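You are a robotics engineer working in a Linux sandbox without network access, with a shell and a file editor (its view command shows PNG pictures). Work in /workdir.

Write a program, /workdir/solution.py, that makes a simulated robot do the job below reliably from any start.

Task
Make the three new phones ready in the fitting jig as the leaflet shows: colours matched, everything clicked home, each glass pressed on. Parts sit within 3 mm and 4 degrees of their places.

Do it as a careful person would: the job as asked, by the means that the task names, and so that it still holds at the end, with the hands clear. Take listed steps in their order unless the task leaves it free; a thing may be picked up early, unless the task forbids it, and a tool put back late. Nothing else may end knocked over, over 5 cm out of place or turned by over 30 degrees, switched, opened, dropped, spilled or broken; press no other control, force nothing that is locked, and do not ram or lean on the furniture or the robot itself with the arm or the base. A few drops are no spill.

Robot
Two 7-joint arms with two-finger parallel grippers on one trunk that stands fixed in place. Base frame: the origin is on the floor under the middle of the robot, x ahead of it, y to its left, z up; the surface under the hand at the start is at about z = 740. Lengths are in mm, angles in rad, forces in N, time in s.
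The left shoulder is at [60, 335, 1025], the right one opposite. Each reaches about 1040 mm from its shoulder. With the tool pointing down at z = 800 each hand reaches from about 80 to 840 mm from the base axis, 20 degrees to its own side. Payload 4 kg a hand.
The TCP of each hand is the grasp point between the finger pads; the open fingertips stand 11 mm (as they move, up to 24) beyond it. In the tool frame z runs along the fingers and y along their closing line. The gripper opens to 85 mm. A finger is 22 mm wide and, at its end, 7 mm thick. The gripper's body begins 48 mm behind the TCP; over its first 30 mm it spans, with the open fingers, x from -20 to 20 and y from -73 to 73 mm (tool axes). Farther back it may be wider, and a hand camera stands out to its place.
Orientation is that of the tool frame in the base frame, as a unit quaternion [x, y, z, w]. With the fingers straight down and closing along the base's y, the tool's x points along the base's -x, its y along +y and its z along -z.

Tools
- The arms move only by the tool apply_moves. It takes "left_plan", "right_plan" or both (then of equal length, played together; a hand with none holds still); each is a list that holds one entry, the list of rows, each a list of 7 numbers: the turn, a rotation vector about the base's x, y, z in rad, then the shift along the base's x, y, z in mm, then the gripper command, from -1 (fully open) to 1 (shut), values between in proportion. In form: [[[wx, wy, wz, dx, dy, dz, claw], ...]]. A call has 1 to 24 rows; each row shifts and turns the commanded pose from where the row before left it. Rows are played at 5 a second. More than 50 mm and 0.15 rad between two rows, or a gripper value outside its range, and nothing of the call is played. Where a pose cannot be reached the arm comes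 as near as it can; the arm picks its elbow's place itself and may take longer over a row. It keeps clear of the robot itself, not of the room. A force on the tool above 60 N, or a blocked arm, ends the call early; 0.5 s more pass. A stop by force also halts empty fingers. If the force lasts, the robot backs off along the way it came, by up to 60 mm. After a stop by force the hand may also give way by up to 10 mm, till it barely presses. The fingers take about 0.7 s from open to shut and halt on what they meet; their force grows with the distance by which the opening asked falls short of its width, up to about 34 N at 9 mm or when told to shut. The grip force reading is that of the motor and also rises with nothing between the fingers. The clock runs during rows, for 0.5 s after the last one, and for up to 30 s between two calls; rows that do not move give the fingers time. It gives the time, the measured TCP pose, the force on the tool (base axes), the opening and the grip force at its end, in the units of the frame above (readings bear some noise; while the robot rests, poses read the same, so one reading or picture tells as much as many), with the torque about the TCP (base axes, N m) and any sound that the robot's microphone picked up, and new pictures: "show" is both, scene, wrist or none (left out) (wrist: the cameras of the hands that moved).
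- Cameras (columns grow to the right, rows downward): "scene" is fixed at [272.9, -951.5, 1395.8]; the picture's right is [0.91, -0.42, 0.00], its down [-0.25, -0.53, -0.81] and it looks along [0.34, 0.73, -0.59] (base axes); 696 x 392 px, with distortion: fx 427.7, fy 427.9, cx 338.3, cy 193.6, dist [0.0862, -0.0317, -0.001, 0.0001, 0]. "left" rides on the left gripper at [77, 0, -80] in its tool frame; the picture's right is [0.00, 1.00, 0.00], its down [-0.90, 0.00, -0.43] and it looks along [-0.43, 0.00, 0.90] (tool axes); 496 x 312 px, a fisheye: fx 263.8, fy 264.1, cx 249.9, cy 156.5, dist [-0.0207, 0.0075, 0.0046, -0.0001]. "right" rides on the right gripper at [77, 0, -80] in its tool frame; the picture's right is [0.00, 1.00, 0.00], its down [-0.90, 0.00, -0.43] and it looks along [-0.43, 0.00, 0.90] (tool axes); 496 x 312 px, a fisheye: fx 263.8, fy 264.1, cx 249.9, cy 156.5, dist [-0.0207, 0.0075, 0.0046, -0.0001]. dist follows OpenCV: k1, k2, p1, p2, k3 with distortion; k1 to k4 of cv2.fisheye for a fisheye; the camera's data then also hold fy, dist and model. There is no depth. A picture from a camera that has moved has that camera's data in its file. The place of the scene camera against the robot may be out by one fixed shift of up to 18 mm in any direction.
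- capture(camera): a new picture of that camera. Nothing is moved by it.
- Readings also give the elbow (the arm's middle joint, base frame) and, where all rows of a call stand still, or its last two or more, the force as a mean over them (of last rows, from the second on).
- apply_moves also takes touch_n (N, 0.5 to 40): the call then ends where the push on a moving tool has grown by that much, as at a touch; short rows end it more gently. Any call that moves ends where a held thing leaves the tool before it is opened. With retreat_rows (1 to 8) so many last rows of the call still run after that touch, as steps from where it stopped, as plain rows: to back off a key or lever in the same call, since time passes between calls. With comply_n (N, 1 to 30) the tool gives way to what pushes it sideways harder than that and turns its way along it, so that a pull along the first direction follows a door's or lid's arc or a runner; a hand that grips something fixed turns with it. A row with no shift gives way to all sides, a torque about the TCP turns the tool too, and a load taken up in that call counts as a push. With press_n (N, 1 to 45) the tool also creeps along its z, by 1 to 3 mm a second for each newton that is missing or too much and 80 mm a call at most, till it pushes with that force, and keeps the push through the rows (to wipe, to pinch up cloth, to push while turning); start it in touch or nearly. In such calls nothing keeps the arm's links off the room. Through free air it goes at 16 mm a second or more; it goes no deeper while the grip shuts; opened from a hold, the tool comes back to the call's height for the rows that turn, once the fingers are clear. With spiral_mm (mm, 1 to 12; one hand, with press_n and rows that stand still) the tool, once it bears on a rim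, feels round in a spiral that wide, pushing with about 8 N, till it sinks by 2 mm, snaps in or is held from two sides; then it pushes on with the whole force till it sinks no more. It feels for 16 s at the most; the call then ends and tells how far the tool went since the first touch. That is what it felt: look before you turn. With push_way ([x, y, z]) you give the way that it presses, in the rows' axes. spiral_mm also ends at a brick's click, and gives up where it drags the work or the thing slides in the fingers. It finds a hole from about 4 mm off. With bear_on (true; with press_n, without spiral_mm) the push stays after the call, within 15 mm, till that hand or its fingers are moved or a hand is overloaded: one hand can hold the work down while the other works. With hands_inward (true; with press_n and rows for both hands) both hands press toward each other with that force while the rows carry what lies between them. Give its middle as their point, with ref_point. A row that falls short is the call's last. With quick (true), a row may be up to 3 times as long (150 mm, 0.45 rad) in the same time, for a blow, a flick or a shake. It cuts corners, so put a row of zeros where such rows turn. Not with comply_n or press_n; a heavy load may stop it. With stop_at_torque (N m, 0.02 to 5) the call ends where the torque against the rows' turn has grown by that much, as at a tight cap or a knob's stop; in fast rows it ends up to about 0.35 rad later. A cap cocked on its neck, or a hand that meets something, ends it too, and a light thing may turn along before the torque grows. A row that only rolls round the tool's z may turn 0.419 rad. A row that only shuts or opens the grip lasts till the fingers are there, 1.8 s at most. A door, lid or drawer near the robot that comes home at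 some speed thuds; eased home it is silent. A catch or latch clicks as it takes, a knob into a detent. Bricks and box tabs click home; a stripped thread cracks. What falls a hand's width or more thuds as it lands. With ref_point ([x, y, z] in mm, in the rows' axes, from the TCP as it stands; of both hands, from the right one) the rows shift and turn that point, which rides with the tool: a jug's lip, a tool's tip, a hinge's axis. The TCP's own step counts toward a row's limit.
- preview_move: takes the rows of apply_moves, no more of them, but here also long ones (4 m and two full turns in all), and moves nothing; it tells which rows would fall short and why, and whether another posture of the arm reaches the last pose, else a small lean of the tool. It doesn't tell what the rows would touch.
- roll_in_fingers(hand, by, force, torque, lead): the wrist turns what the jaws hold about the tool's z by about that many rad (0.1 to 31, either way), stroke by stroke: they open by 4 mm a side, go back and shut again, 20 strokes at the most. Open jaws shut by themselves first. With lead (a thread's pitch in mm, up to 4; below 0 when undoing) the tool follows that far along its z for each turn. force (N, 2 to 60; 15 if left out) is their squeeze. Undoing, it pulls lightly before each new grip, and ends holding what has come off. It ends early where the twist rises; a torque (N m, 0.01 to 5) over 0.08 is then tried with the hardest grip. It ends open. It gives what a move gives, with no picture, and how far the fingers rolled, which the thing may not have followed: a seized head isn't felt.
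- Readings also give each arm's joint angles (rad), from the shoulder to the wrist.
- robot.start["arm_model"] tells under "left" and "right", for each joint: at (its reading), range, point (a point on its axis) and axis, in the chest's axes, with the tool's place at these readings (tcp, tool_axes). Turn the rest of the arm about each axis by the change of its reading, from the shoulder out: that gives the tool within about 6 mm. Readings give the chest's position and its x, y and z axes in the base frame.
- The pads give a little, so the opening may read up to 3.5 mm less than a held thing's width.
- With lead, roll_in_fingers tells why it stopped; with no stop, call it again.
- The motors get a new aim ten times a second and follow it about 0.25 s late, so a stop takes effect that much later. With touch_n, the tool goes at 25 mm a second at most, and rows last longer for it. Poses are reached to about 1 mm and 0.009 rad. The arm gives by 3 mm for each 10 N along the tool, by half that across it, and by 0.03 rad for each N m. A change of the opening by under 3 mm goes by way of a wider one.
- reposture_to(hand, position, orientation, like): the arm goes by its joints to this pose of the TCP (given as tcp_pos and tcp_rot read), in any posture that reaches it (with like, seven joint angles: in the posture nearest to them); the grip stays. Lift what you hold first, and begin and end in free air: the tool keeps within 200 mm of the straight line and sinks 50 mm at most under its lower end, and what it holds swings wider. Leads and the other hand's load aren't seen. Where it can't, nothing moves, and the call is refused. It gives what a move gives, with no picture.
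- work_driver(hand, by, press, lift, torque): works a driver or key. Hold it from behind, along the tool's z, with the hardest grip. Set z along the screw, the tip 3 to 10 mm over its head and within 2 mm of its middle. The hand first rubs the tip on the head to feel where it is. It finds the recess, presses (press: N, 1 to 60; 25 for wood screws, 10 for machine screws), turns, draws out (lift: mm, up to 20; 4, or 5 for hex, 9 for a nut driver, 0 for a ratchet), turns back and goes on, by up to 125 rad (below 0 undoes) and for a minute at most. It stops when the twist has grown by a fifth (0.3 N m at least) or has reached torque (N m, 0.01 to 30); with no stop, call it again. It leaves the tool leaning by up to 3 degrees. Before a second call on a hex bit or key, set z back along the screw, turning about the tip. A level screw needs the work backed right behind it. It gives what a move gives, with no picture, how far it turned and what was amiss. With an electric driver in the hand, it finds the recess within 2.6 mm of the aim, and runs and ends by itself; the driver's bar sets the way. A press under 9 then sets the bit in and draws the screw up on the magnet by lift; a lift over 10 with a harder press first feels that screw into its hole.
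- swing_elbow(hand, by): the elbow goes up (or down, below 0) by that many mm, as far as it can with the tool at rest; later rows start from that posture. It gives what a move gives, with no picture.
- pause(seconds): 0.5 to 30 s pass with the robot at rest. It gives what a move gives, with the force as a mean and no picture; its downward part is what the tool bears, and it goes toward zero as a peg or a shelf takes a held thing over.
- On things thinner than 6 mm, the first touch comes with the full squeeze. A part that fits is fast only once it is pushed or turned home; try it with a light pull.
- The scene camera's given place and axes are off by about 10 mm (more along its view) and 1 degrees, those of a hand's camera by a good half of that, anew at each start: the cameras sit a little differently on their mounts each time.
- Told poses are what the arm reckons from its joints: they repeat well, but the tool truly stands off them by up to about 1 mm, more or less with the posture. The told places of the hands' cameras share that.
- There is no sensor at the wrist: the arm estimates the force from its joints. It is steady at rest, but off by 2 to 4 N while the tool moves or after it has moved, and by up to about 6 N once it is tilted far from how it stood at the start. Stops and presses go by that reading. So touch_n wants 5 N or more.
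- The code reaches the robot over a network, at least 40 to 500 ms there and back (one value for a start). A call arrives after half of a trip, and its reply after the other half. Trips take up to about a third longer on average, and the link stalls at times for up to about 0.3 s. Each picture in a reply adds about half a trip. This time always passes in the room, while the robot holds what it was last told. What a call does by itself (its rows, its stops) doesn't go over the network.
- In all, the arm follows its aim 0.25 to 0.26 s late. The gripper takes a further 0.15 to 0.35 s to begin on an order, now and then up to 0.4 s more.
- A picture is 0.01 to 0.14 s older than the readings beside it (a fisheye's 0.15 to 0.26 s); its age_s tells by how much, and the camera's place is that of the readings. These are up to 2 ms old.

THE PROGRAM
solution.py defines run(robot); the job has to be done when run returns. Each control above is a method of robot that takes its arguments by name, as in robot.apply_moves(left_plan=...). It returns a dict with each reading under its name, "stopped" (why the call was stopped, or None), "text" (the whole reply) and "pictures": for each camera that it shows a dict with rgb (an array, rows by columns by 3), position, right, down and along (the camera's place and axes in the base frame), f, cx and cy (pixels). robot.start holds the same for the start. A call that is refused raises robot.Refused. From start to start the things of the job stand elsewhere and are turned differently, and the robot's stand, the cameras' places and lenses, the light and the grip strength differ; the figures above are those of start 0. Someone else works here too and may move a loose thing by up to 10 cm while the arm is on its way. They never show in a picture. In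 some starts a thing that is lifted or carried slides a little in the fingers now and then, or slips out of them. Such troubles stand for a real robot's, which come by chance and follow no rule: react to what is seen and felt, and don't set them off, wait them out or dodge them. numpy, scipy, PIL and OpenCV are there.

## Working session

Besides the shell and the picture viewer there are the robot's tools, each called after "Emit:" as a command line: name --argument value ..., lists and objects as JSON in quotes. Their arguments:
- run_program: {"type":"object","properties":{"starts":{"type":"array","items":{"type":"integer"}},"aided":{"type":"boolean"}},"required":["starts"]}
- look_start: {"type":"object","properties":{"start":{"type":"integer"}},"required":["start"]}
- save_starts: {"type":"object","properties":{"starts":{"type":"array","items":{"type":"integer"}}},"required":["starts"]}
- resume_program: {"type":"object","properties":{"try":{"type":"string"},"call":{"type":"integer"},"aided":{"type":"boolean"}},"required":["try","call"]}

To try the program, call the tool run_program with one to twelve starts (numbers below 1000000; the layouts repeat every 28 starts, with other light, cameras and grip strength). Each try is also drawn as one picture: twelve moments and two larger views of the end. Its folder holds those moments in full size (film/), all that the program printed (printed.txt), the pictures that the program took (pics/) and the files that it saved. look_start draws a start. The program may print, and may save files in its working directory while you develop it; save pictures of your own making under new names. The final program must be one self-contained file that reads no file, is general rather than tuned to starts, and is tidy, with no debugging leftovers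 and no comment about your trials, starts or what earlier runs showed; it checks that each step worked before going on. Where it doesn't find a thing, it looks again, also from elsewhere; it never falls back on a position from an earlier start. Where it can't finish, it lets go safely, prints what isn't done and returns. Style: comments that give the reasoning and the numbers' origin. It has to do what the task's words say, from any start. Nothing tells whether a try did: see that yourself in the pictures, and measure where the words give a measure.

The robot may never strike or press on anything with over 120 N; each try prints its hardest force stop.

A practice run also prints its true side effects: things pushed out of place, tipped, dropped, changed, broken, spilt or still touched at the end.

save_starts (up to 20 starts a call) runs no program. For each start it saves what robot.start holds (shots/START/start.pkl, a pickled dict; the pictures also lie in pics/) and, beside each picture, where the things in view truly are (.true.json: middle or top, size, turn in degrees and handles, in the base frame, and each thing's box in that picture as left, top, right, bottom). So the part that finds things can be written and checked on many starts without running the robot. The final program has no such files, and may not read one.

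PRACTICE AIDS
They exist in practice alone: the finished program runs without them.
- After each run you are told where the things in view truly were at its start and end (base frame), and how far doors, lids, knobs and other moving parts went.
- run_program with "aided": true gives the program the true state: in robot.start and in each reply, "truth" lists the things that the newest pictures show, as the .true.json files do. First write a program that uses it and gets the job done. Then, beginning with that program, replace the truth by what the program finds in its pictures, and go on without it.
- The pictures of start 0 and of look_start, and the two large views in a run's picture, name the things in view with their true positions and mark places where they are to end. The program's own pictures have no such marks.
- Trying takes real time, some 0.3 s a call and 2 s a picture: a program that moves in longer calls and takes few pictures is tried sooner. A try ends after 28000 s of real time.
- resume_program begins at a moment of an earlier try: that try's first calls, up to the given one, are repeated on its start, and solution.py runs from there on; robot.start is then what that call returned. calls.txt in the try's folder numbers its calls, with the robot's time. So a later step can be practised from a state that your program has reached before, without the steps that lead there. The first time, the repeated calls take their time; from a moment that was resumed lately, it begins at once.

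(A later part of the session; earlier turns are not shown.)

```bash
cd /workdir && cat src/d_jig.py src/e_parts.py
```

```text
# ---------------------------------------------------------------- the jig

JIG_TOP = TABLE + 12
JIG_SIZE = (173.0, 305.0)
BAYS = (100.0, 0.0, -100.0)            # their middles along the jig's y
HOLDER_TOP, HOLE_PITCH = TABLE + 10, 85.0


def pad_edge():
    """The straight parts of the three dark pads' edges, clear of the corner brackets."""
    points, normals = rounded_outline(124, 60, 0.1, 3.5)
    free = (abs(points[:, 0]) < 39) | (abs(points[:, 1]) < 15)
    return Edge("pad", np.concatenate([points[free] + y * Y for y in BAYS]),
                np.tile(normals[free], (3, 1)))


def find_jig(view):
    """The jig's rough pose from its teal plate, if the picture shows all of it."""
    step = 2.0
    grid = level_grid([600, 0, JIG_TOP], 300, 450, step)
    teal, seen = view.chart("teal", grid)
    plate = cv2.morphologyEx(((teal > 0.5) & seen).astype(np.uint8), cv2.MORPH_CLOSE, np.ones((5, 5)))
    plate = cv2.morphologyEx(plate, cv2.MORPH_OPEN, np.ones((4, 4)))
    for contour in cv2.findContours(plate, cv2.RETR_EXTERNAL, cv2.CHAIN_APPROX_SIMPLE)[0]:
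        (x, y), sides, degrees = cv2.minAreaRect(contour[..., ::-1].copy())
        if np.allclose(np.sort(sides) * step, JIG_SIZE, rtol=0.12):
            yaw = np.radians(degrees + 90 * (sides[0] > sides[1]))
            return Pose.level(*(grid[0, 0] + step * np.array([x, y, 0])), wrap(2 * yaw) / 2)
    return None


def fit_mount(hand, jig, views):
    """Solve for the camera's mount and the jig's place together.

    Shifted views fix the mount's turn, turned views its shift; the jig's known height
    fixes the rest. Gives the share of the pads' edges that the result explains.
    """
    pads, value = pad_edge(), np.zeros(9)

    def posed(value):
        return jig.varied([*value[6:8], 0, 0, 0, value[8]])

    # The first picture, from high up, gave the jig; it settles before the others join.
    for count, radius in [(1, 8), (1, 4), (99, 16), (99, 12), (99, 8), (99, 5), (99, 3), (99, 2), (99, 2)]:
        matches = [match_edge(view, pads, posed(value), radius) for view in views[:count]]

        def misses(value):
            return np.concatenate([m.misses(posed(value), m.view.told.varied(value[:6]))[m.found]
                                   for m in matches])

        value = robust_step(misses, [4, 4, 8, 8, 8, 8, 10, 10, 30], value, 0.5 * radius)
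        hand.mount = value[:6]
    hand.jig = posed(value)
    return (abs(misses(value)) < 1.0).sum() / max(sum(m.visible.sum() for m in matches), 1)


def calibrate(hand):
    """Find the jig and how the camera sits on this hand. Gives the pictures that it took."""
    for x, y in ((590, -30), (590, 150), (590, -200), (470, 0), (700, 0)):
        hand.travel(hand.view_pose(np.array([x, y, JIG_TOP]), 330), 920)
        views = [hand.look()]
        hand.white = views[0].table_colour()
        jig = find_jig(views[0])
        if jig is None:
            continue
        target = jig.place([0, 30 * hand.sign, 0])
        for yaw, height, aside in ((0, 170, 0.35), (0, 140, -0.2), (1.0, 190, 0), (2.1, 190, 0),
                                   (np.pi, 150, 0.3), (np.pi, 180, -0.3)):
            hand.travel(hand.view_pose(target, height, 0.3, aside, hand.sign * yaw), 800)
            views.append(hand.look())
        if fit_mount(hand, jig, views) > 0.6:
            return views
    raise Setback("the jig was not found")




def mean_chart(views, feature, points):
    """A feature at points of the jig's frame, averaged over the pictures that show them."""
    values, seen = map(np.array, zip(*(view.chart(feature, view.hand.jig.place(points)) for view in views)))
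    return (values * seen).sum(0) / np.maximum(seen.sum(0), 1)


def read_labels(views):
    """Which bay is for which colour, from the coloured labels along the jig's near edge."""
    label = level_grid([-77, 0, 0], 4, 24, 2.0)
    shown = {(colour, y): mean_chart(views, colour, label + y * Y).mean() for colour in COLOURS for y in BAYS}
    order = max(permutations(BAYS), key=lambda ys: sum(shown[pair] for pair in zip(COLOURS, ys)))
    return dict(zip(COLOURS, order))


def find_holder(views):
    """The strap holder's top in the jig's frame: a bar behind it with three dark holes."""
    step = 0.5
    grid = level_grid([150, 0, HOLDER_TOP - JIG_TOP], 55, 180, step)
    dark = mean_chart(views, "dark", grid).astype(np.float32)
    # The holes are 6 across. A cord may hide one, so no single hole counts for too much.
    dots = np.tanh(2 * (cv2.GaussianBlur(dark, (0, 0), 1.5 / step) - cv2.GaussianBlur(dark, (0, 0), 4 / step)))
    best = (0.0, None)
    for yaw in np.arange(-0.15, 0.151, 0.005):
        rows, columns = np.round(HOLE_PITCH / step * heading(yaw + np.pi / 2)[:2]).astype(int)
        score = sum(np.roll(dots, (k * rows, k * columns), (0, 1)) for k in (-1, 0, 1))
        score[:, :columns] = score[:, -columns:] = 0
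        at = np.unravel_index(score.argmax(), score.shape)
        if score[at] > best[0]:
            best = (score[at], Pose.level(*grid[at], yaw))
    if best[0] < 0.9:
        raise Setback("the strap holder was not found")
    return best[1]


def find_leaflet(views, holder):
    """The middle of the leaflet's foot in the jig's frame: the clearest line of its length."""
    step = 2.0
    grid = level_grid([holder.p[0] + 140, 0, TABLE + 4 - JIG_TOP], 120, 400, step)
    edges = mean_chart(views, "edges", grid).astype(np.float32)
    lines = edges - (np.roll(edges, 5, 0) + np.roll(edges, -5, 0)) / 4 - 0.25
    best = (-np.inf, None)
    for yaw in np.arange(-0.2, 0.201, 0.01):
        along = np.arange(-LEAFLET_HALF, LEAFLET_HALF + 1, step)[:, None] / step * heading(yaw + np.pi / 2)[:2]
        kernel = np.zeros((61, len(along) + 10), np.float32)
        kernel[tuple(np.round(along + np.array(kernel.shape) // 2).astype(int).T)] = 1
        score = cv2.filter2D(lines, -1, kernel, borderType=cv2.BORDER_CONSTANT)
        if score.max() > best[0]:
            best = (score.max(), Pose.level(*grid[np.unravel_index(score.argmax(), score.shape)] - [2, 0, 4], yaw))
    return best[1]


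# ---------------------------------------------------------------- the flat parts

# How far a guessed pose may be off along and about its axes, in mm and mrad.
LEVEL = (6, 6, 0.05, 0.5, 0.5, 100)    # lying flat at a known height
LOOSE = (6, 6, 8, 80, 80, 100)
SLID = (4, 0.3, 3, 3, 60, 10)          # between the fingers, it can only slide along the pads
STEP = 2.0                             # mm between the points of a chart that is searched


def rounded_distance(points, length, width, radius):
    """The distance of points from a rounded rectangle's outline, below 0 inside it."""
    q = abs(points[..., :2]) - [length / 2 - radius, width / 2 - radius]
    return np.linalg.norm(np.maximum(q, 0), axis=-1) + np.minimum(q.max(-1), 0) - radius


def likeliest(fits):
    """Of several fits, each a pose and its share of the edges, the best."""
    return max(fits, key=lambda fit: fit[1])


def over_jig(hand, point):
    return (abs(hand.jig.local(point)[:2]) < np.divide(JIG_SIZE, 2)).all()


def mean_at(view, feature, pose, points):
    """The feature's mean over those of a thing's points that the picture shows, or nan."""
    value, seen = view.chart(feature, pose.place(points))
    return value[seen].mean() if seen.any() else np.nan


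def box(pose, x, y, half_x, half_y, top):
    """An obstacle, given in a thing's frame: middle, yaw, half sizes and the top's height."""
    slope = half_x * abs(pose.R[2, 0]) + half_y * abs(pose.R[2, 1])
    middle = pose.place([x, y, top])
    return [middle[0], middle[1], pose.yaw, half_x, half_y, middle[2] + slope]


class Part:
    """A flat part. Its frame lies in the middle of its underside, x along its length.

    size: length, width, height, corner radius. rest: how high its stand holds it over the
    table. seat: how high it lies over the jig's top once it is home. least: the lowest score
    of its pattern that is worth a closer look.
    """
    two_ways = False                   # whether it fits turned end for end
    spots = (0.0,)                     # where along it the fingers may grip
    tips = 1.5                         # how high the fingertips stay over its underside
    slacks = (14.0, 7.0)               # how much wider than it they come down: as a rule, and at least
    squeeze = 0.0                      # the opening asked for; 0 is the hardest grip
    steepest = 0.28                    # the tool's pitch at which the pads still get a good hold
    rolls = (0.0,)                     # leaning across a low part, the upper finger would miss it
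    hover = 16.0                       # how high over its goal it is looked at in the fingers
    snaps, push = True, 16.0           # whether it clicks home, and the force to press it with
    astride = 0.0                      # the opening of the empty fingers as they push on it

    @property
    def width(self):
        return self.size[1]

    def grip(self, spot, flip, pitch):
        """The tool's pose in the part's frame; the lower corner of the fingers sets its height."""
        axes = tool_axes(flip, -pitch * Y)
        tips = np.array([spot, 0, self.tips + FINGER_HALF * abs(np.sin(pitch))])
        return Pose(tips - tip_reach(self.width) * axes[:, 2], axes)

    def boxes(self, pose):
        return [box(pose, 0, 0, self.size[0] / 2, self.size[1] / 2, self.size[2])]

    def pattern(self, distance):
        """Where the feature is high and where low, by the distance from the outline."""
        return (distance > -14) & (distance < -1.5), (distance > 1.5) & (distance < 6)

    def spot(self, source, centre, reach, height):
        """Rough poses at that height, each after its score, from a match every 7.5 degrees."""
        grid = level_grid([*centre[:2], height + self.size[2]], *np.add(reach, 76), STEP)
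        value, seen = source.chart(self.feature, grid)
        seen = seen.astype(np.float32)
        best, best_yaw = np.zeros(seen.shape), np.zeros(seen.shape)
        patch = level_grid([0, 0, 0], 76, 76, STEP)
        for yaw in np.arange(24) * np.pi / 24 - np.pi / 2:
            distance = rounded_distance(patch @ turn(Z * yaw), *self.size[:2], self.size[3])
            score = 0
            for zone, sign in zip(self.pattern(distance), (1, -1)):
                kernel = (zone / zone.sum()).astype(np.float32)
                cover, total = (cv2.filter2D(image, -1, kernel, borderType=cv2.BORDER_CONSTANT)
                                for image in (seen, value * seen))
                score = score + np.where(cover > 0.7, sign * total / np.maximum(cover, 0.7), -9)
            best_yaw[score > best] = yaw
            best = np.maximum(best, score)
        found = []
        while best.max() > self.least and len(found) < 12:
            at = np.unravel_index(best.argmax(), best.shape)
            found.append((best[at], Pose.level(*grid[at][:2], height, best_yaw[at])))
            best[flat_distance(grid, grid[at]) < 45] = 0
        return found

    def lying(self, rough, view):
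        """Level poses that look like a rough one in the picture, at the heights where it may lie flat."""
        eye = view.camera.p
        heights = [JIG_TOP + self.seat] if over_jig(view.hand, rough.p) else {TABLE, TABLE + self.rest}
        return [Pose.level(*(eye + (rough.p - eye) * (height - eye[2]) / (rough.p[2] - eye[2])), rough.yaw)
                for height in heights]

    def fit(self, rough, view):
        """The exact pose near a rough one, and the share of the edges that bear it out.

        One picture tells height and tilt poorly, so they are freed only on clear evidence.
        """
        fits = []
        for x, y in ((0, 0), (5, 0), (-5, 0), (0, 11), (0, -11), (11, 0), (-11, 0)):    # past look-alike edges
            fits += [fit_edges(self, start.varied([x, y, 0, 0, 0, 0]), view, LEVEL) for start in self.lying(rough, view)]
            level, share = likeliest(fits)
            if share > 0.88:
                break
        if share > 0.8:
            return level, share
        free, better = likeliest(fit_edges(self, start, view, LOOSE) for start in (rough, level))
        return (free, better) if better > share + 0.15 and self.can_lie(free) else (level, share)

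    def can_lie(self, pose):
        """Whether it is over the table, with its lowest corner no higher than a finished phone."""
        corners = pose.place(rounded_outline(*self.size[:2], 1.0, 200.0)[0])
        return pose.p[2] > TABLE - 6 and corners[:, 2].min() < TABLE + 28

    def settle(self, rough, view):
        """As fit, with x toward the part's far end. A thing without its marks counts for half."""
        pose, share = self.fit(rough, view)
        if self.two_ways:
            return pose, share
        ahead, behind = np.nan_to_num([self.mark(view, way) for way in (pose, pose.reversed())])
        return pose if ahead > behind else pose.reversed(), share * (1 if abs(ahead - behind) > 0.25 else 0.49)

    def in_hand(self, expected, view):
        """Where the part truly is between the fingers; None if it isn't seen there."""
        fits = [fit_edges(self, expected, view, spread, radii) for spread, radii in
                (((4, 0.3, 0.05, 0.5, 0.5, 5), (6, 4, 3, 2)), (SLID, (6, 4, 3, 2)), (SLID, (20, 12, 7, 4, 3, 2)))]
        pose, share = likeliest((pose, share - 0.08 * k) for k, (pose, share) in enumerate(fits))
        return pose if share > 0.35 else None


class Case(Part):
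    """A tray with a gap in each long wall, a camera hole and an eyelet at its far end."""
    size, rest, seat, least = (127.0, 62.0, 7.0, 9.5), 0.0, 0.0, 0.55
    spots, squeeze = (-27.0, 27.0), 56.0          # beside the gaps, and gently
    snaps, push = False, 8.0                      # it only lies between the bay's brackets
    EYELET = np.array([72.5, 12.0, 6.0])

    def __init__(self, colour):
        self.name, self.feature = f"{colour} case", colour

    def boxes(self, pose):
        return [box(pose, 0, 0, 63.5, 31, 1.5), box(pose, *self.EYELET[:2], 6, 6, 6),
                *(box(pose, 62 * end, 0, 2, 31, 7) for end in (1, -1)),
                *(box(pose, 39 * end, 29.5 * side, 24.5, 2, 7) for end, side in product((1, -1), repeat=2))]

    def edges(self, eye):
        points, normals = rounded_outline(126.3, 61.5, 9.5, 2.5)    # its rim is rounded off
        whole = (abs(points[:, 0]) > 17) & ((abs(points[:, 0]) < 60) | (abs(points[:, 1]) < 4)
                                            | (points[:, 0] * points[:, 1] < 0))
        return [wall_edge(self.feature, points[whole], normals[whole], self.size[2], eye)]

    def mark(self, view, pose):
        ring = [self.EYELET - Z + 4.5 * heading(a) for a in np.arange(8) * np.pi / 4]
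        hole = [(x, -14, 1) for x in range(32, 46, 2)]
        return np.nanmean([mean_at(view, self.feature, pose, ring),
                           1 - mean_at(view, self.feature, pose, hole), 0.0]) * 1.5


class Phone(Part):
    """Its black face ends 0.8 inside the frame; the home bar is at its near end."""
    name, feature = "phone", "dark"
    size, rest, seat, least = (122.0, 57.0, 8.3, 7.5), 11.0, 1.5, 0.5
    push = 22.0                        # it snaps at about 10 N; the reading may be 5 too high

    def edges(self, eye):
        points, normals = rounded_outline(120.5, 55.3, 7, 2.5)
        return [Edge("dark", points + self.size[2] * Z, normals, least=0.2)]

    def mark(self, view, pose):
        bar = np.array([(-55, y, self.size[2]) for y in range(-5, 6)])
        light = {d: mean_at(view, "light", pose, bar + d * X) for d in (-3.5, -1, 0, 1, 4)}
        return max(light[-1], light[0], light[1]) - max(light[-3.5], light[4])


class Bumper(Part):
    """A white frame, 3.4 wide."""
    name, feature, two_ways = "bumper", "light", True
    size, rest, seat, least = (127.0, 62.0, 5.0, 9.0), 11.0, 7.0, 0.25
    tips, squeeze = 0.5, 56.0
    astride = 52.0                     # a fingertip on each long rail

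    def pattern(self, distance):
        return abs(distance + 2) < 2, (abs(distance + 2) > 4.5) & (abs(distance + 2) < 8)

    def edges(self, eye):
        points, normals = rounded_outline(126.7, 61.8, 9, 3.0)
        return [wall_edge("light", points, normals, self.size[2], eye, least=0.12),
                wall_edge("light", points - 3.4 * normals, -normals, self.size[2], eye, least=0.12)]


class Glass(Part):
    """Clear but for a pale border; its orange tab is a plate with an upright fin to grip."""
    name, feature, two_ways = "glass", "orange", True
    size, rest, seat = (117.0, 52.0, 19.0, 5.0), 8.0, 9.8
    width, tips, steepest, slacks = 2.0, 4.0, 0.42, (28.0,)
    rolls = (0.0, -0.08, 0.08, -0.16, 0.16, -0.24, 0.24)    # the pads set the fin straight
    hover = 65.0                       # any lower, its border and the bumper's rim run together
    snaps, push, astride = False, 25.0, 24.0      # a fingertip each side of the tab's plate

    class Tab:
        @staticmethod
        def edges(eye):
            plate = box_edge("orange", (-15, -8, 0.7), (15, 8, 1.7), eye, 1.5)
            fin = box_edge("orange", (-15, -1, 1.7), (15, 1, 19), eye, 1.5)
            # Where the one stands before the other, orange meets orange and shows no edge.
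            behind = eye + (fin.points - eye) * ((eye[2] - 1.7) / (eye[2] - fin.points[:, 2]))[:, None]
            share = eye[1] / (eye[1] - plate.points[:, 1] + 1e-6)
            before = eye + (plate.points - eye) * share[:, None]
            return [plate.only((share > 1) | (abs(before[:, 0]) > 16) | (abs(before[:, 2] - 10) > 10)),
                    fin.only((abs(behind[:, 0]) > 16) | (abs(behind[:, 1]) > 9))]

    def boxes(self, pose):
        return [box(pose, 0, 0, 58.5, 26, 1.7), box(pose, 0, 0, 15, 2, 19)]

    def edges(self, eye):
        points, normals = rounded_outline(115.5, 50, 4.5, 3.5)
        return [*self.Tab.edges(eye), Edge("light", points + 0.7 * Z, normals, line=True, least=0.04)]

    def spot(self, source, centre, reach, height):
        grid = level_grid([*centre[:2], height + 4], *reach, 1.0)
        orange, seen = source.chart("orange", grid)
        _, _, stats, middles = cv2.connectedComponentsWithStats(((orange > 0.5) & seen).astype(np.uint8))
        # The plate alone covers 480 square mm, and with the fin seen aslant up to twice that.
        return [(-abs(np.log(area / 650)), Pose.level(*(grid[0, 0] + [row, column, -4])))
                for area, (column, row) in zip(stats[1:, cv2.CC_STAT_AREA], middles[1:]) if 200 < area < 2000]

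    def fit(self, rough, view):
        # The tab first: the border is faint, and the print on the stand looks much like it.
        starts = [rough.varied([0, 0, 0, 0, 0, 1000 * k * np.pi / 6]) for k in range(6)]
        pose, share = likeliest(fit_edges(self.Tab, start, view, (6, 6, 4, 30, 30, 300), (8, 5, 3, 2)) for start in starts)
        if not over_jig(view.hand, pose.p):            # a bumper's rim looks like the border too
            pose = fit_edges(self, pose, view, (2, 2, 3, 50, 50, 40), (6, 4, 3, 2))[0]
        # The stand's print fakes up to 5 degrees of pitch; the fingers set a small tilt right.
        if pose.tilt < 0.11:
            level = min(self.lying(pose, view), key=lambda start: abs(start.p[2] - pose.p[2]))
            near = abs(level.p[2] - pose.p[2]) < 2
            pose = fit_edges(self.Tab, level, view, LEVEL, (3, 2))[0] if near else Pose.level(*pose.p, pose.yaw)
        return pose, share * self.can_lie(pose)
```

```bash
cd /workdir && cat src/f_buttons.py src/g_room.py
```

```text
# ---------------------------------------------------------------- the strap buttons
# A button is a cylinder, 14 wide and 14 high, on a pin 6 long; its strap, a loop of 4 mm
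# cord, leaves it 10 under the top. Its frame lies in the cylinder's middle, with z toward
# the top and x toward the strap.

BUTTON_RADIUS, BUTTON_HALF, PIN, PIN_RADIUS = 7.0, 7.0, 6.0, 2.3
BEARINGS = 12                          # directions that edges are sorted into


def edge_maps(view):
    """For each direction, how clearly an edge across it runs through each pixel (0 to 1).

    Any change of colour or shade counts, as a button may lie in a case of its own colour.
    """
    log = cv2.GaussianBlur(np.log(view.rgb), (0, 0), 0.7)
    du, dv = (cv2.Sobel(log, -1, *order, ksize=3) / 8 for order in ((1, 0), (0, 1)))
    angles = np.arange(BEARINGS) * np.pi / BEARINGS
    across = np.array([np.linalg.norm(np.cos(a) * du + np.sin(a) * dv, axis=2) for a in angles], np.float32)
    strongest = across.max(0)
    grain = 2.5 * np.median(strongest[view.clear > 0]) + 0.01
    scale = cv2.dilate(strongest, np.ones((3, 3))) + grain
    return np.maximum(across - 0.7 * np.roll(across, BEARINGS // 2, 0), 0) / scale


def hides(button, eye, points):
    """Whether a button's cylinder lies between the points and the eye; with -eye, behind them."""
    way = unit(eye - points)[..., None, :] * np.arange(1.0, 30, 1.5)[:, None]
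    x, y, z = np.moveaxis(button.local(points[..., None, :] + way), -1, 0)
    return ((np.hypot(x, y) < BUTTON_RADIUS) & (abs(z) < BUTTON_HALF)).any(-1)


class ButtonView:
    """Scores guesses of a button's pose against one picture."""

    def __init__(self, view, colour):
        # Glare can wash a button's top out and shift its hue toward that of the light.
        saturation, hue = view.chroma
        washed = (ramp(view.rgb.max(2), 0.9, 1.1) * ramp(saturation, 0.08, 0.16)
                  * ramp(abs(wrap(hue - HUES[colour][0])), 0.9, 0.7))
        self.view, self.colour = view, np.maximum(view.feature(colour), washed)
        self.edges = np.concatenate(edge_maps(view))    # stacked, so that one look-up serves all
        self.depth = cv2.distanceTransform((cv2.blur(self.colour, (3, 3)) > 0.3).astype(np.uint8), cv2.DIST_L2, 3)

    def lens(self, centres):
        """Pixels of the centres, pixels per mm round them, and unit vectors to the camera."""
        uv = self.view.project(centres[:, None] + np.vstack([np.zeros(3), np.eye(3)]))
        return uv[:, 0], uv[:, 1:] - uv[:, :1], unit(self.view.camera.p - centres)

    def edge_at(self, uv, tangent):
        bearing = np.round((np.arctan2(tangent[..., 1], tangent[..., 0]) / np.pi + 0.5) * BEARINGS) % BEARINGS
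        rows = len(self.colour)
        return sample(self.edges, np.stack([uv[..., 0], uv[..., 1].clip(0, rows - 1) + rows * bearing], -1))

    def blob(self, centres):
        """Whether the picture shows each centre, and how well it is ringed by edges; -1 where
        the colour doesn't fill a disc round it, as on a bare cord."""
        uv, slopes, _ = self.lens(centres)
        scale = np.linalg.norm(slopes, axis=(1, 2)) / np.sqrt(2)
        angles = np.arange(16) * np.pi / 8
        ring = np.stack([np.cos(angles), np.sin(angles)], 1)
        ringed = np.max([self.edge_at(uv[:, None] + radius * scale[:, None, None] * ring, ring[:, ::-1] * [-1, 1])
                         for radius in (7.0, 8.0, 9.0, 10.0)], 0).mean(1)
        return sample(self.view.clear, uv) > 0.99, np.where(sample(self.depth, uv) > 3.2 * scale, ringed, -1)

    def score(self, centres, axes):
        """How much of each cylinder's outline and rim is seen, less what speaks against it."""
        uv, slopes, to_eye = self.lens(centres)
        facing = (axes * to_eye).sum(1, keepdims=True)
        near = axes * np.where(facing < 0, -1, 1)       # toward the end whose face is seen
        side = unit(np.cross(near, to_eye) + 1e-6)
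        front = np.cross(side, near)
        a, s, f = (np.einsum("ni,nij->nj", vector, slopes)[:, None] for vector in (near, side, front))
        uv = uv[:, None]

        def rim(angles, end, radius=BUTTON_RADIUS):
            cos, sin = np.cos(angles)[:, None], np.sin(angles)[:, None]
            return uv + end * a + radius * (cos * f + sin * s), cos * s - sin * f

        steps = np.linspace(-5, 5, 5)[:, None]
        parts = [rim((np.arange(20) + 0.5) * np.pi / 10, BUTTON_HALF),
                 rim((np.arange(10) - 4.5) * np.pi / 10, -BUTTON_HALF),
                 *((uv + steps * a + way * BUTTON_RADIUS * s, a + 0 * steps) for way in (1, -1))]
        points, tangents = (np.concatenate(column, 1) for column in zip(*parts))
        # Each point counts by the length of edge that it stands for.
        lengths = np.linalg.norm(tangents, axis=2) * np.r_[[BUTTON_RADIUS * np.pi / 10] * 30, [2.5] * 10]
        weights = lengths * (sample(self.view.clear, points) > 0.99)
        outline = (self.edge_at(points, tangents) * weights).sum(1) / np.maximum(weights.sum(1), 0.7 * lengths.sum(1))
        ring = np.arange(8) * np.pi / 4
        inside = np.concatenate([rim(ring, end, 5.0)[0] for end in (5.5, -5.5)], 1)
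        foreign = ((1 - sample(self.colour, inside)) * sample(self.view.clear, inside)).mean(1)
        outside = np.concatenate([rim(ring[:5] - np.pi / 2 + (end > 0) * np.pi, end, 9.5)[0] for end in (8.5, -8.5)], 1)
        apart = ((1 - sample(self.colour, outside)) * sample(self.view.clear, outside)).mean(1)
        return outline - 0.5 * foreign + 0.12 * apart

    def pin(self, button):
        """How much speaks for a pin at the foot of that pose, or, below 0, against it.

        The pin is bare metal, light or dark by turns; it has an outline, and lacks the colour.
        """
        axis, eye = button.R[:, 2], self.view.camera.p
        side = PIN_RADIUS * unit(np.cross(axis, eye - button.p))
        stem = button.p - (BUTTON_HALF + np.linspace(1, PIN - 0.5, 6))[:, None] * axis
        uv = self.view.project(np.array([stem, stem + side, stem - side, stem + axis]))
        shown = ~hides(button, eye, stem) * sample(self.view.clear, uv[0])
        outline = np.mean([self.edge_at(edge, uv[3] - uv[0]) for edge in uv[1:3]], 0)
        before_face = hides(button, 2 * button.p - eye, stem)
        return np.mean(shown * (outline - 0.25 + before_face * (0.5 - sample(self.colour, uv[0]))))


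def axes_to_try():
    """Directions about 17 degrees apart, from upright to level."""
    return np.array([np.cos(tilt) * Z + np.sin(tilt) * heading(2 * np.pi * k / count)
                     for tilt, count in zip(np.linspace(0, np.pi / 2, 6), (1, 6, 12, 17, 20, 21))
                     for k in range(count)])


def polish_button(scorers, centre, axis):
    """Climb to the best score in ever smaller steps. Gives score, centre and axis."""
    moves = np.array(list(product((0, -1, 1), repeat=5)), float)
    for step in (1.0, 1.0, 0.6, 0.6, 0.35, 0.35, 0.2):
        first = unit(np.cross(axis, X + 0.3 * Y + 0.1 * Z))
        centres = centre + step * moves[:, :3]
        axes = unit(axis + 0.13 * step * moves[:, 3:] @ np.array([first, np.cross(axis, first)]))
        scores = np.mean([scorer.score(centres, axes) for scorer in scorers], 0)
        scores -= 0.05 * np.maximum(TABLE + BUTTON_RADIUS - 1 - centres[:, 2], 0)    # not into the table
        centre, axis = centres[scores.argmax()], axes[scores.argmax()]
    return scores.max(), centre, axis


def button_frame(scorers, centre, axis):
    """Tell the top from the pin's end, and find the side on which the strap leaves."""
    ring = np.array([heading(a) for a in np.arange(24) * np.pi / 12])

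    def reading(axis):
        frame = Pose(centre, turn(swing(Z, axis)))
        # A cord must show in all pictures; in some, the button itself stands in for it.
        root = frame.place([radius * ring - 3 * Z for radius in (9.0, 10.5, 12.0)])
        pixels = [scorer.view.project(root) for scorer in scorers]
        cord = np.min([np.maximum(sample(scorer.colour, uv), 1 - sample(scorer.view.clear, uv))
                       for scorer, uv in zip(scorers, pixels)], 0).mean(0)
        hidden = np.min([hides(frame, scorer.view.camera.p, root) for scorer in scorers], 0).mean(0)
        cord = np.convolve(np.tile(cord * (1 - 0.7 * hidden), 3), np.hanning(5) / 2, "same")[24:48]
        strap = frame.R @ ring[cord.argmax()]
        pin = np.mean([scorer.pin(frame) for scorer in scorers]) + 0.05 * axis[2]
        return Pose(centre, np.column_stack([strap, np.cross(axis, strap), axis])), pin + 0.15 * cord.max()

    return likeliest([reading(axis), reading(-axis)])[0]


def find_button(views, colour, near, reach, avoid=()):
    """The pose of the button of that colour within `reach` of a point, and its score.

    It is not looked for at the points in `avoid`, such as a case's eyelet, which looks alike.
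    """
    scorers = [ButtonView(view, colour) for view in views]
    level = level_grid([*near[:2], 0], reach, reach, 1.5).reshape(-1, 3)
    centres = np.concatenate([level + z * Z for z in np.arange(TABLE + 7, TABLE + 42, 2.0)])
    for point in avoid:
        centres = centres[np.linalg.norm(centres - point, axis=1) > 9]
    # Cheap tests first: the colour in every picture, then edges all round.
    pixels = [view.project(centres) for view in views]
    seen = np.array([sample(view.clear, uv) > 0.99 for view, uv in zip(views, pixels)])
    coloured = np.array([sample(scorer.colour, uv) > 0.3 for scorer, uv in zip(scorers, pixels)])
    centres = centres[(coloured | ~seen).all(0) & (seen.sum(0) >= 2)]
    if len(centres) == 0:
        return None, 0.0
    seen, ringed = map(np.array, zip(*(scorer.blob(centres) for scorer in scorers)))
    centres = centres[np.argsort(-(ringed * seen).sum(0))[:500]]
    axes = axes_to_try()
    pairs = np.repeat(centres, len(axes), 0), np.tile(axes, (len(centres), 1))
    scores = np.mean([scorer.score(*pairs) for scorer in scorers], 0)
    tries = []
    for _ in range(6):
        best = scores.argmax()
        tries.append(polish_button(scorers, pairs[0][best], pairs[1][best]))
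        alike = (np.linalg.norm(pairs[0] - pairs[0][best], axis=1) < 5) & (abs(pairs[1] @ pairs[1][best]) > 0.85)
        scores[alike] = -9
    score, centre, axis = max(tries, key=lambda found: found[0])
    return button_frame(scorers, centre, axis), score




# ---------------------------------------------------------------- the room

FIELD = np.array([600.0, -50.0, TABLE]), (320, 660)    # what the hands can work on: middle, half sizes
# Where each hand's camera looks from 280 mm up; the pictures overlap by a part's length.
SURVEY = {"left": [(440, 430), (440, 200), (720, 430), (720, 200), (740, 0)],
          "right": [(440, -20), (440, -240), (440, -470), (720, -500), (720, -260)]}


def gaps(points, boxes):
    """How near the points come to each box; below 0 inside it."""
    x, y, yaw, half_x, half_y, top = np.array(boxes).T
    dx, dy, cos, sin = points[:, :1] - x, points[:, 1:2] - y, np.cos(yaw), np.sin(yaw)
    return np.maximum(np.maximum(abs(dx * cos + dy * sin) - half_x, abs(dy * cos - dx * sin) - half_y),
                      points[:, 2:] - top).min(0)


def crowding(points, boxes):
    """A cost that begins 3 mm from an obstacle, and is endless inside one."""
    room = gaps(points, boxes)
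    return np.inf if room.min() < 0 else float((np.maximum(1 - room / 3, 0) ** 2).sum())


@dataclass(eq=False)
class Loose:
    """A flat part that is not home yet, where it was last seen or let go."""
    part: Part
    pose: Pose

    def overlaps(self, other):
        outline = self.pose.place(rounded_outline(*self.part.size[:2], self.part.size[3], 6.0)[0])
        return (rounded_distance(other.pose.local(outline), *other.part.size[:2], other.part.size[3]).min() < 0
                or flat_distance(self.pose.p, other.pose.p) < 20)


class Strap:
    """A strap as it was last seen: its button's pose, and points along its cord."""

    def __init__(self, colour):
        self.colour, self.name = colour, f"{colour} strap's button"
        self.pose, self.cord = None, np.zeros((1, 3))
        self.moves = 0                 # how often it has been picked up
        self.missed = 0                # how many grips at it have failed since


class Room:
    """What is known about the table and the things on it."""

    def __init__(self, robot):
        self.ear = Ear()
        self.joints = 0                # those of the ear's count that earlier steps have made
        self.hands = [Hand(robot, side, self.ear) for side in ("left", "right")]
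        self.hand = self.hands[1]      # the one at work; the other one is parked
        self.bays, self.holder = {}, None
        self.survey, self.stands, self.loose = None, [], []
        self.seated = {colour: [] for colour in COLOURS}
        self.straps = {colour: Strap(colour) for colour in COLOURS}
        self.rounds = 0                # how often the table has been surveyed anew
        self.blanks = []               # places that proved to hold no such thing: name, point

    @property
    def clicked(self):
        """Whether the present step has made its joint."""
        return self.ear.joints > self.joints

    def use(self, hand):
        for other in self.hands:
            if other is not hand:
                other.park()
        self.hand = hand
        return hand

    def hand_near(self, point):
        """The hand at work, unless the point lies well on the other one's side."""
        if self.hand.sign * point[1] < -60:
            self.use(self.hands[int(point[1] < 0)])
        return self.hand

    def learn(self):
        """Calibrate both cameras, and find the fixed things."""
        close, wide = [], []
        for hand in self.hands[::-1]:
            close += calibrate(self.use(hand))
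            wide += self.sweep(hand)
        self.survey = Survey(wide)
        self.bays, self.holder = read_labels(close), find_holder(close)
        leaflet = find_leaflet(close + wide, self.holder)
        for hand in self.hands:
            hand.leaflet = hand.jig @ leaflet

    def sweep(self, hand, height=280.0, aside=0.0):
        hand.set_opening(OPEN)
        views = []
        for x, y in SURVEY[hand.side]:
            hand.travel(hand.view_pose(np.array([x, y, TABLE]), height, aside=aside), 900)
            views.append(hand.look())
        return views

    def look_round(self):
        """Survey the table anew, each time from other places."""
        self.rounds += 1
        height, aside = 240 + 20 * (self.rounds % 3), 0.15 * (-1) ** self.rounds
        hands = sorted(self.hands, key=lambda hand: hand is not self.hand)
        self.survey = Survey([view for hand in hands for view in self.sweep(self.use(hand), height, aside)])

    def withdraw(self):
        for hand in self.hands:
            hand.park()

    # -- places, as a hand reckons them

    def bay(self, hand, colour, part):
        return hand.jig @ Pose.level(0, self.bays[colour], part.seat)

    def hole(self, hand, colour):
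        """The hole in the strap holder behind that colour's bay."""
        return (hand.jig @ self.holder).place([0, HOLE_PITCH * np.sign(self.bays[colour]), 0])

    def eyelet(self, hand, colour):
        return self.bay(hand, colour, Case).place(Case.EYELET)

    def obstacles(self, but=None):
        """Boxes round all that is known, but for one loose part or strap."""
        jig = self.hand.jig
        boxes = [[0, 0, 0, 9999, 9999, TABLE], *self.stands, box(jig, 0, 0, *np.divide(JIG_SIZE, 2), 0),
                 box(jig @ self.holder, 0, 0, 12, 120, 0)]
        for y, end, side in product(BAYS, (1, -1), (1, -1)):    # the bays' corner brackets
            boxes += [box(jig, 56 * end, y + 34.5 * side, 13, 2.5, 5), box(jig, 66.5 * end, y + 28 * side, 2.5, 9, 5)]
        for colour, parts in self.seated.items():
            boxes += [b for part in parts for b in part.boxes(self.bay(self.hand, colour, part))]
        boxes += [b for thing in self.loose if thing is not but for b in thing.part.boxes(thing.pose)]
        return boxes + [box(Pose.level(*strap.pose.p), 0, 0, 8, 8, 8)
                        for strap in self.straps.values() if strap is not but and strap.pose is not None]

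    def free_spot(self, near, half_x, half_y, but=None):
        """A bare place of that size on the table before the jig, within both hands' reach."""
        boxes = self.obstacles(but)[1:]
        cords = np.concatenate([strap.cord for strap in self.straps.values() if strap is not but])
        area = level_grid([0, 0, 0], half_x, half_y, 10.0).reshape(-1, 3)
        spots = level_grid([420, 0, TABLE], 60, 240, 20.0).reshape(-1, 3)

        def merit(spot):
            on_cord = np.max(abs(cords - spot)[:, :2] - [half_x, half_y], axis=1).min()
            return min(gaps(spot + area - 20 * Z, boxes).min(), on_cord, 10) - 0.01 * flat_distance(spot, near)
        return max(spots, key=merit)

    def spare_place(self, thing):
        """A pose on the table with room for a flat part and the fingers beside it."""
        return Pose.level(*self.free_spot(np.array([440, 0, TABLE]), 75, 50, but=thing))

    # -- finding things in the survey

    def is_blank(self, name, point):
        return any(name == other and flat_distance(point, place) < 30 for other, place in self.blanks)

    def in_bay(self, pose):
        """Whether a pose is that of a bay: a pad, or a part that is home."""
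        local = self.hand.jig.inverse() @ pose
        return any(flat_distance(local.p, y * Y) < 8 for y in BAYS) and abs(np.sin(local.yaw)) < 0.15

    def is_other(self, thing, pose):
        """Whether a pose is that of another part of the same kind, loose or home."""
        name = thing.part.name
        others = [other.pose for other in self.loose if other is not thing and other.part.name == name]
        others += [self.bay(self.hand, colour, part) for colour, parts in self.seated.items()
                   for part in parts if part.name == name]
        return any(flat_distance(pose.p, other.p) < 8 for other in others)

    def behind_leaflet(self, points):
        """The leaflet stands up, so in a chart of the table it covers a widening strip."""
        q = self.hand.leaflet.local(points)
        return (q[..., 0] > 0) & (abs(q[..., 1]) < LEAFLET_HALF + 0.7 * q[..., 0])

    def search(self, part):
        """Note the likeliest parts of that kind in the survey, as many as are still wanted."""
        home = [other.name for parts in self.seated.values() for other in parts].count(part.name)
        count = (1 if isinstance(part, Case) else 3) - home
        self.loose = [thing for thing in self.loose if thing.part.name != part.name]
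        found = [hit for height in {TABLE, TABLE + part.rest} for hit in part.spot(self.survey, *FIELD, height)]
        roughs = [rough for _, rough in sorted(found, key=lambda hit: -hit[0])
                  if not self.behind_leaflet(rough.p) and not self.is_blank(part.name, rough.p)]
        fits = [part.settle(rough, self.survey.view_of(rough.p)) for rough in roughs[:14]]
        poses = []
        for pose, share in sorted(fits, key=lambda fit: -fit[1]):
            if (len(poses) < count and share > 0.3 and not self.in_bay(pose)
                    and all(flat_distance(pose.p, other.p) > 20 for other in poses)):
                poses.append(pose)
        self.loose += [Loose(part, pose) for pose in poses]
        # A stand reaches out about half a pitch (85) beyond the parts on it.
        self.stands += [box(pose, 0, 0, 60, 42, 0) for pose in poses
                        if part.rest and abs(pose.p[2] - TABLE - part.rest) < 3 and pose.tilt < 0.05]

    def strap_patches(self, source, colour, centre, reach):
        """Patches of that colour, apart from its case and the print, the most strap-like first.

        Each comes as its thickest point, where the button should be, and all its points.
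        """
        grid = level_grid([*centre[:2], TABLE + 10], *reach, 1.5)
        value, seen = source.chart(colour, grid)
        label = self.hand.jig.local(grid) - [-77, self.bays[colour], 0]
        mask = (value > 0.5) & seen & ~self.behind_leaflet(grid) & (rounded_distance(label, 14, 56, 1) > 2)
        cases = [thing.pose for thing in self.loose if thing.part.feature == colour]
        for case in cases + [self.bay(self.hand, colour, Case)] * bool(self.seated[colour]):
            mask &= rounded_distance(case.local(grid), 127, 62, 9) > 5
            mask &= flat_distance(grid, case.place(Case.EYELET)) > 11
        mask = cv2.morphologyEx(mask.astype(np.uint8), cv2.MORPH_OPEN, np.ones((2, 2)))
        depth = cv2.distanceTransform(mask, cv2.DIST_L2, 3)
        count, labels = cv2.connectedComponents(cv2.dilate(mask, np.ones((7, 7))))
        patches = []
        for inside in ((labels == k) & (mask > 0) for k in range(1, count)):
            area = inside.sum() * 1.5 ** 2
            if 100 < area < 3000:      # a whole strap covers about 1000 square mm
                patches.append((abs(np.log(area / 1000)), grid[inside][depth[inside].argmax()], grid[inside][::5]))
        return [patch[1:] for patch in sorted(patches, key=lambda patch: patch[0])]

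    def note_straps(self):
        """Note where the survey shows the straps."""
        for strap in self.straps.values():
            for _, points in self.strap_patches(self.survey, strap.colour, *FIELD)[:1]:
                strap.cord = points
```

```bash
cd /workdir && cat src/h_flat.py src/j_job.py
```

```text
# ---------------------------------------------------------------- fitting the flat parts

CARRY = TABLE + 85                     # TCP height at which a part clears a tab that stands in the jig


@dataclass
class Hold:
    """A way to take a thing: the hand, its pose at the thing, and its pose in the thing's frame."""
    hand: Hand
    tool: Pose
    grip: Pose
    thing: object
    width: float
    opening: float                     # of the fingers as they come down, and as they let go

    @property
    def firm(self):
        """Whether the opening is the thing's width; the pads give by a few tenths."""
        return abs(self.hand.width - self.width) < min(2.5, 0.6 * self.width)


def plan_part(room, thing, goal_for):
    """The best Hold for taking a part to goal_for(hand) without a new grip, or None."""
    part, boxes = thing.part, room.obstacles(but=thing)
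    pitches = np.arange(-part.steepest, part.steepest + 0.01, 0.07)
    best, hold = np.inf, None
    for way, spot, flip, pitch in product((thing.pose, thing.pose.reversed())[:1 + part.two_ways],
                                          part.spots, (0, np.pi), pitches):
        grip = part.grip(spot, flip, pitch)
        for hand, roll, (tight, slack) in product(room.hands, part.rolls, enumerate(part.slacks)):
            tool = way.varied([0, 0, 0.5 * part.size[1] * abs(roll), 1000 * roll, 0, 0]) @ grip
            cost = ((pitch / 0.15) ** 2 + 30 * abs(roll) + 0.1 * flip + 1.5 * tight + 0.5 * (hand is not room.hand)
                    + hand.strain(tool) + hand.strain(goal_for(hand) @ grip))
            if cost < best and hand.leaflet_gap(tool, OPEN) > 5:
                cost += min(crowding(tool.place(hand_sweep(part.width + slack, part.width)), boxes), 10)
                if cost < best:
                    best, hold = cost, Hold(hand, tool, grip, thing, part.width, part.width + slack)
    return hold


def find_again(room, thing, view):
    """Bring a part's pose up to date; someone may have moved it by 10 cm. False if it is gone."""
    part = thing.part
    fits = [part.settle(thing.pose, view)]
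    if fits[0][1] < 0.75 or room.is_other(thing, fits[0][0]):
        hits = [hit for height in {TABLE, TABLE + part.rest, JIG_TOP + part.seat}
                for hit in part.spot(view, thing.pose.p, (120, 120), height)]
        fits += [part.settle(rough, view) for _, rough in sorted(hits, key=lambda hit: -hit[0])[:10]]
    fits = [(pose, share) for pose, share in fits if share > 0.5 and not room.is_other(thing, pose)]
    if fits:
        thing.pose = likeliest(fits)[0]
    return bool(fits)


def look_for(room, thing, hold):
    """Look at a part from over its grip, and failing that from higher up."""
    hand = room.use(hold.hand) if hold else room.hand_near(thing.pose.p)
    hand.set_opening(OPEN)
    poses = [hand.view_pose(thing.pose.p, height, back) for height, back in ((190, 0.3), (280, 0.4))]
    for pose in [hand.drawn_in(hold.tool.raised(70)), *poses] if hold else poses:
        hand.travel(pose, CARRY)
        if find_again(room, thing, hand.look()):
            return
    room.loose.remove(thing)
    room.blanks.append((thing.part.name, thing.pose.p))
    raise Setback(f"the {thing.part.name} is not where it was")


def take_part(room, thing, goal_for):
    """Grip a part and lift it. Gives the Hold, or None if no hand can take it to that goal."""
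    part = thing.part
    look_for(room, thing, plan_part(room, thing, goal_for))
    hold = plan_part(room, thing, goal_for)
    if hold is None:
        return None
    hand = room.use(hold.hand)
    hand.set_opening(hold.opening)
    hand.travel(hold.tool.raised(part.size[2] + 4), CARRY)
    # A last look from just above: it is the most exact, and shows if the part has been moved.
    pose, share = part.fit(thing.pose, hand.look())
    if part.two_ways and pose.R[:, 0] @ thing.pose.R[:, 0] < 0:
        pose = pose.reversed()
    change = pose @ thing.pose.inverse()
    if share < 0.5 or np.linalg.norm(pose.p - thing.pose.p) > 8 or abs(change.yaw) > 0.15:
        raise Setback(f"the {part.name} has moved")
    thing.pose, hold.tool = pose, change @ hold.tool
    hand.move(hold.tool.raised(part.size[2] + 2))
    if hand.descend(hold.tool, touch=7, step=3.0) > 2.5:
        raise Setback(f"the fingers met something over the {part.name}")
    hand.set_opening(part.squeeze)
    if not hold.firm:
        raise Setback(f"the fingers missed the {part.name}")
    hand.load = hold
    hand.lift(6)
    # Where it overlaps another part, it is drawn away from that, so as not to turn it over.
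    away = sum((unit((pose.p - other.pose.p) * [1, 1, 0]) for other in room.loose
                if other is not thing and other.overlaps(thing)), np.zeros(3))
    if away.any():
        hand.move(hand.drawn_in(hand.aim.shifted(40 * unit(away) + 8 * Z)), 10.0)
    return hold


def carry_part(hold, goal):
    """Bring the held part over its goal, and see how far it has slid in the fingers. Gives the picture."""
    hand, part = hold.hand, hold.thing.part
    hand.travel(hand.drawn_in((goal @ hold.grip).raised(part.hover)), CARRY)
    if not hold.firm:
        raise Setback(f"the {part.name} has slipped out")
    view = hand.look()
    pose = part.in_hand(hand.pose @ hold.grip.inverse(), view)
    if pose is not None:
        hold.grip = pose.inverse() @ hand.pose
    return view


def lower_part(hold, goal):
    """Bring the held part down at its goal till it touches. Gives the tool's pose for it to be home."""
    tool = goal @ hold.grip
    hold.hand.home_in(tool.raised(8))  # the rims that it goes between are up to 6 high
    hold.hand.descend(tool.raised(-3), touch=5, step=1.2)
    return tool


def let_go(hold):
    """Open the fingers and rise. Notes where the thing was left."""
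    hand = hold.hand
    hold.thing.pose = hand.pose @ hold.grip.inverse()
    hand.set_opening(hold.opening)
    hand.load = None
    hand.lift(45)


def put_aside(room, hold):
    """Lay the held part on the table before the jig, where either hand can grip it anew."""
    goal = room.spare_place(hold.thing)
    carry_part(hold, goal)
    lower_part(hold, goal)
    let_go(hold)


def misfit(thing, goal, view):
    """How far the ends of a part that was let go are off its goal, in the worst of the three
    directions; endless if it isn't to be seen there."""
    pose, share = thing.part.fit(goal, view)
    if share < 0.5:
        return np.inf
    thing.pose = pose
    ends = np.array([-X, X]) * thing.part.size[0] / 2
    return abs(goal.local(pose.place(ends * np.sign(pose.R[:, 0] @ goal.R[:, 0]))) - ends).max()


def push_on(room, point_for, opening, force, rows=5):
    """Push down on point_for(hand) with the tips of the empty fingers, as upright as may be."""
    def choice(hand, flip, lean):
        axes = tool_axes(hand.jig.yaw + flip, -lean * Y)
        tool = Pose(point_for(hand) + FINGER_HALF * np.sin(lean) * Z - tip_reach(opening) * axes[:, 2], axes)
        return (lean / 0.15) ** 2 + 0.1 * flip + (hand is not room.hand) + hand.strain(tool), hand, tool

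    _, hand, tool = min((choice(*way) for way in product(room.hands, (0, np.pi), np.arange(0, 0.5, 0.04))),
                        key=lambda found: found[0])
    room.use(hand).set_opening(opening)
    hand.travel(tool.raised(6), CARRY)
    hand.move(tool.raised(6))
    hand.descend(tool.raised(-2))
    hand.press(force, rows)
    hand.lift(45)


def push_part(room, part, colour, along=0.0):
    """Push on a part that lies in its bay."""
    push_on(room, lambda hand: room.bay(hand, colour, part).place([along, 0, part.size[2]]), part.astride, part.push)


def click_part(room, hold, colour):
    """Press a case, a phone or a bumper home."""
    hand, thing, part = hold.hand, hold.thing, hold.thing.part
    goal = room.bay(hand, colour, part)
    carry_part(hold, goal)
    tool = lower_part(hold, goal)
    if not room.clicked:
        hand.press(part.push)
    if not room.clicked and hand.pose.p[2] > tool.p[2] + 2.2:    # it stands on a rim
        hand.press(part.push, spiral_mm=3)
    let_go(hold)
    miss = misfit(thing, goal, hand.look())
    for along in (0, -35, 35):
        if part.snaps and not room.clicked and miss < 4.5:
            push_part(room, part, colour, along)
    if part.snaps and not room.clicked:
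        raise Setback(f"the {part.name} did not click home")
    # The pictures are out by up to 3.5 in the bay; a part on top of its brackets is 5 too high.
    if miss > 4.5 and not (part.snaps and miss == np.inf):
        raise Setback(f"the {part.name} does not lie right")


def inside_bumper(room, view, colour):
    """The place for a glass, by the bumper in a picture; the case has some play in its bay."""
    goal = room.bay(view.hand, colour, Glass)
    bumper, share = fit_edges(Bumper(), room.bay(view.hand, colour, Bumper), view, LEVEL)
    return Pose.level(*bumper.p[:2], goal.p[2], bumper.yaw) if share > 0.5 and flat_distance(bumper.p, goal.p) < 4 else goal


def lay_glass(room, hold, colour):
    """Lay a glass into its bumper, where it has 1.6 to spare all round, and press it on.

    It is pressed only once it is seen to lie inside: on the rim it would prise the bumper off.
    """
    thing, glass = hold.thing, hold.thing.part

    def check(limit):
        view = room.hand.look()
        if misfit(thing, inside_bumper(room, view, colour), view) > limit:
            raise Setback("the glass does not lie inside its bumper")

    view = carry_part(hold, room.bay(hold.hand, colour, glass))
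    lower_part(hold, inside_bumper(room, view, colour))
    let_go(hold)
    check(1.8)
    push_on(room, lambda hand: room.bay(hand, colour, glass).place(0.7 * Z), glass.astride, glass.push, rows=15)
    check(2.6)


def seat_part(room, thing, colour):
    """Take a part to a bay and press it home; a Setback if it isn't."""
    part = thing.part
    hold = take_part(room, thing, lambda hand: room.bay(hand, colour, part))
    if hold is None:
        hold = take_part(room, thing, lambda hand: room.spare_place(thing))
        if hold is not None:
            put_aside(room, hold)
        raise Setback(f"no hand can take the {part.name} to its bay in one go")
    (lay_glass if isinstance(part, Glass) else click_part)(room, hold, colour)
    room.loose.remove(thing)
    room.seated[colour].append(part)


def fit_part(room, part, colour):
    """One try at fitting a part of that kind in a bay."""
    def known():
        return [thing for thing in room.loose if thing.part.name == part.name]

    if not known():
        room.look_round()
        room.search(part)
    if not known():
        raise Setback(f"no {part.name} is to be seen")
    goal = room.bay(room.hand, colour, part)
    # First one that lies in the bay's way; of two that overlap, the one that lies askew is on top.
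    seat_part(room, max(known(), key=lambda thing: (
        thing.overlaps(Loose(part, goal)),
        any(thing.overlaps(other) for other in known() if other is not thing) * abs(np.sin(thing.pose.yaw - goal.yaw)),
        -flat_distance(thing.pose.p, goal.p))), colour)


# ---------------------------------------------------------------- the job

def recover(room):
    """After a setback: rise, lay down what is still held, and note where it is."""
    hand = room.hand
    hold = hand.load
    if hold is None:
        if hand.opening < 60:
            hand.set_opening(min(max(hand.width, hand.opening) + 8, OPEN))
        hand.lift(30)
    elif not hold.firm:
        let_go(hold)
        pose = hold.thing.pose
        hold.thing.pose = Pose.level(*pose.p[:2], TABLE, pose.yaw)
    else:
        hand.lift(20)
        (put_aside if isinstance(hold.thing, Loose) else lay_button_aside)(room, hold)


def persist(room, tries, step, *arguments):
    """Try a step till it works. Gives its result, or None when it is given up."""
    setbacks = (Setback, room.hand.robot.Refused)
    for _ in range(tries):
        try:
            return step(room, *arguments) is not False
        except setbacks as why:
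            print(f"Setback: {why}.")
        for _ in range(3):
            try:
                recover(room)
                break
            except setbacks as why:
                print(f"Setback while letting go: {why}.")
    return None


def clear_straps(room):
    """Stand all buttons in the holder: first those whose hole is free, and of those the nearest."""
    waiting = list(COLOURS)
    for _ in range(8):
        if waiting:
            colour = min(waiting, key=lambda colour: (
                not hole_is_free(room, colour), flat_distance(room.straps[colour].cord, room.hole(room.hand, colour)).min()))
            if persist(room, 6, park_strap, colour) is not False:
                waiting.remove(colour)


def mend_bumper(room, colour):
    """Press a bumper home again that was heard to come off."""
    for along in (0, -35, 35):
        if room.ear.joints < room.joints:
            push_part(room, Bumper(), colour, along)
    if room.ear.joints < room.joints:
        raise Setback("the bumper has come off")


def assemble(room, undone):
    """The leaflet's steps in their order, each for all three bays."""
    layers = [[Case(colour) for colour in COLOURS], [Phone()] * 3, [Bumper()] * 3, [Glass()] * 3]
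    for part in layers[0] + [layer[0] for layer in layers[1:]]:
        room.search(part)
    room.note_straps()
    clear_straps(room)
    for level, layer in enumerate(layers):
        for colour, part in zip(COLOURS, layer):
            room.joints = room.ear.joints
            if len(room.seated[colour]) == level and persist(room, 8, fit_part, part, colour):
                undone.remove((colour, part.name))
                if isinstance(part, Glass) and not persist(room, 1, mend_bumper, colour):
                    undone.append((colour, "bumper"))
    for colour in COLOURS:
        room.joints = room.ear.joints
        if room.seated[colour] and persist(room, 6, pin_strap, colour):
            undone.remove((colour, "strap"))


def run(robot):
    room = Room(robot)
    undone = [(colour, name) for colour in COLOURS for name in (f"{colour} case", "phone", "bumper", "glass", "strap")]
    if persist(room, 3, Room.learn):
        assemble(room, undone)
    persist(room, 3, Room.withdraw)
    for colour, name in undone:
        print(f"Not done: the {name} in the {colour} bay.")
    if not undone:
        print("All three phones are ready.")
```

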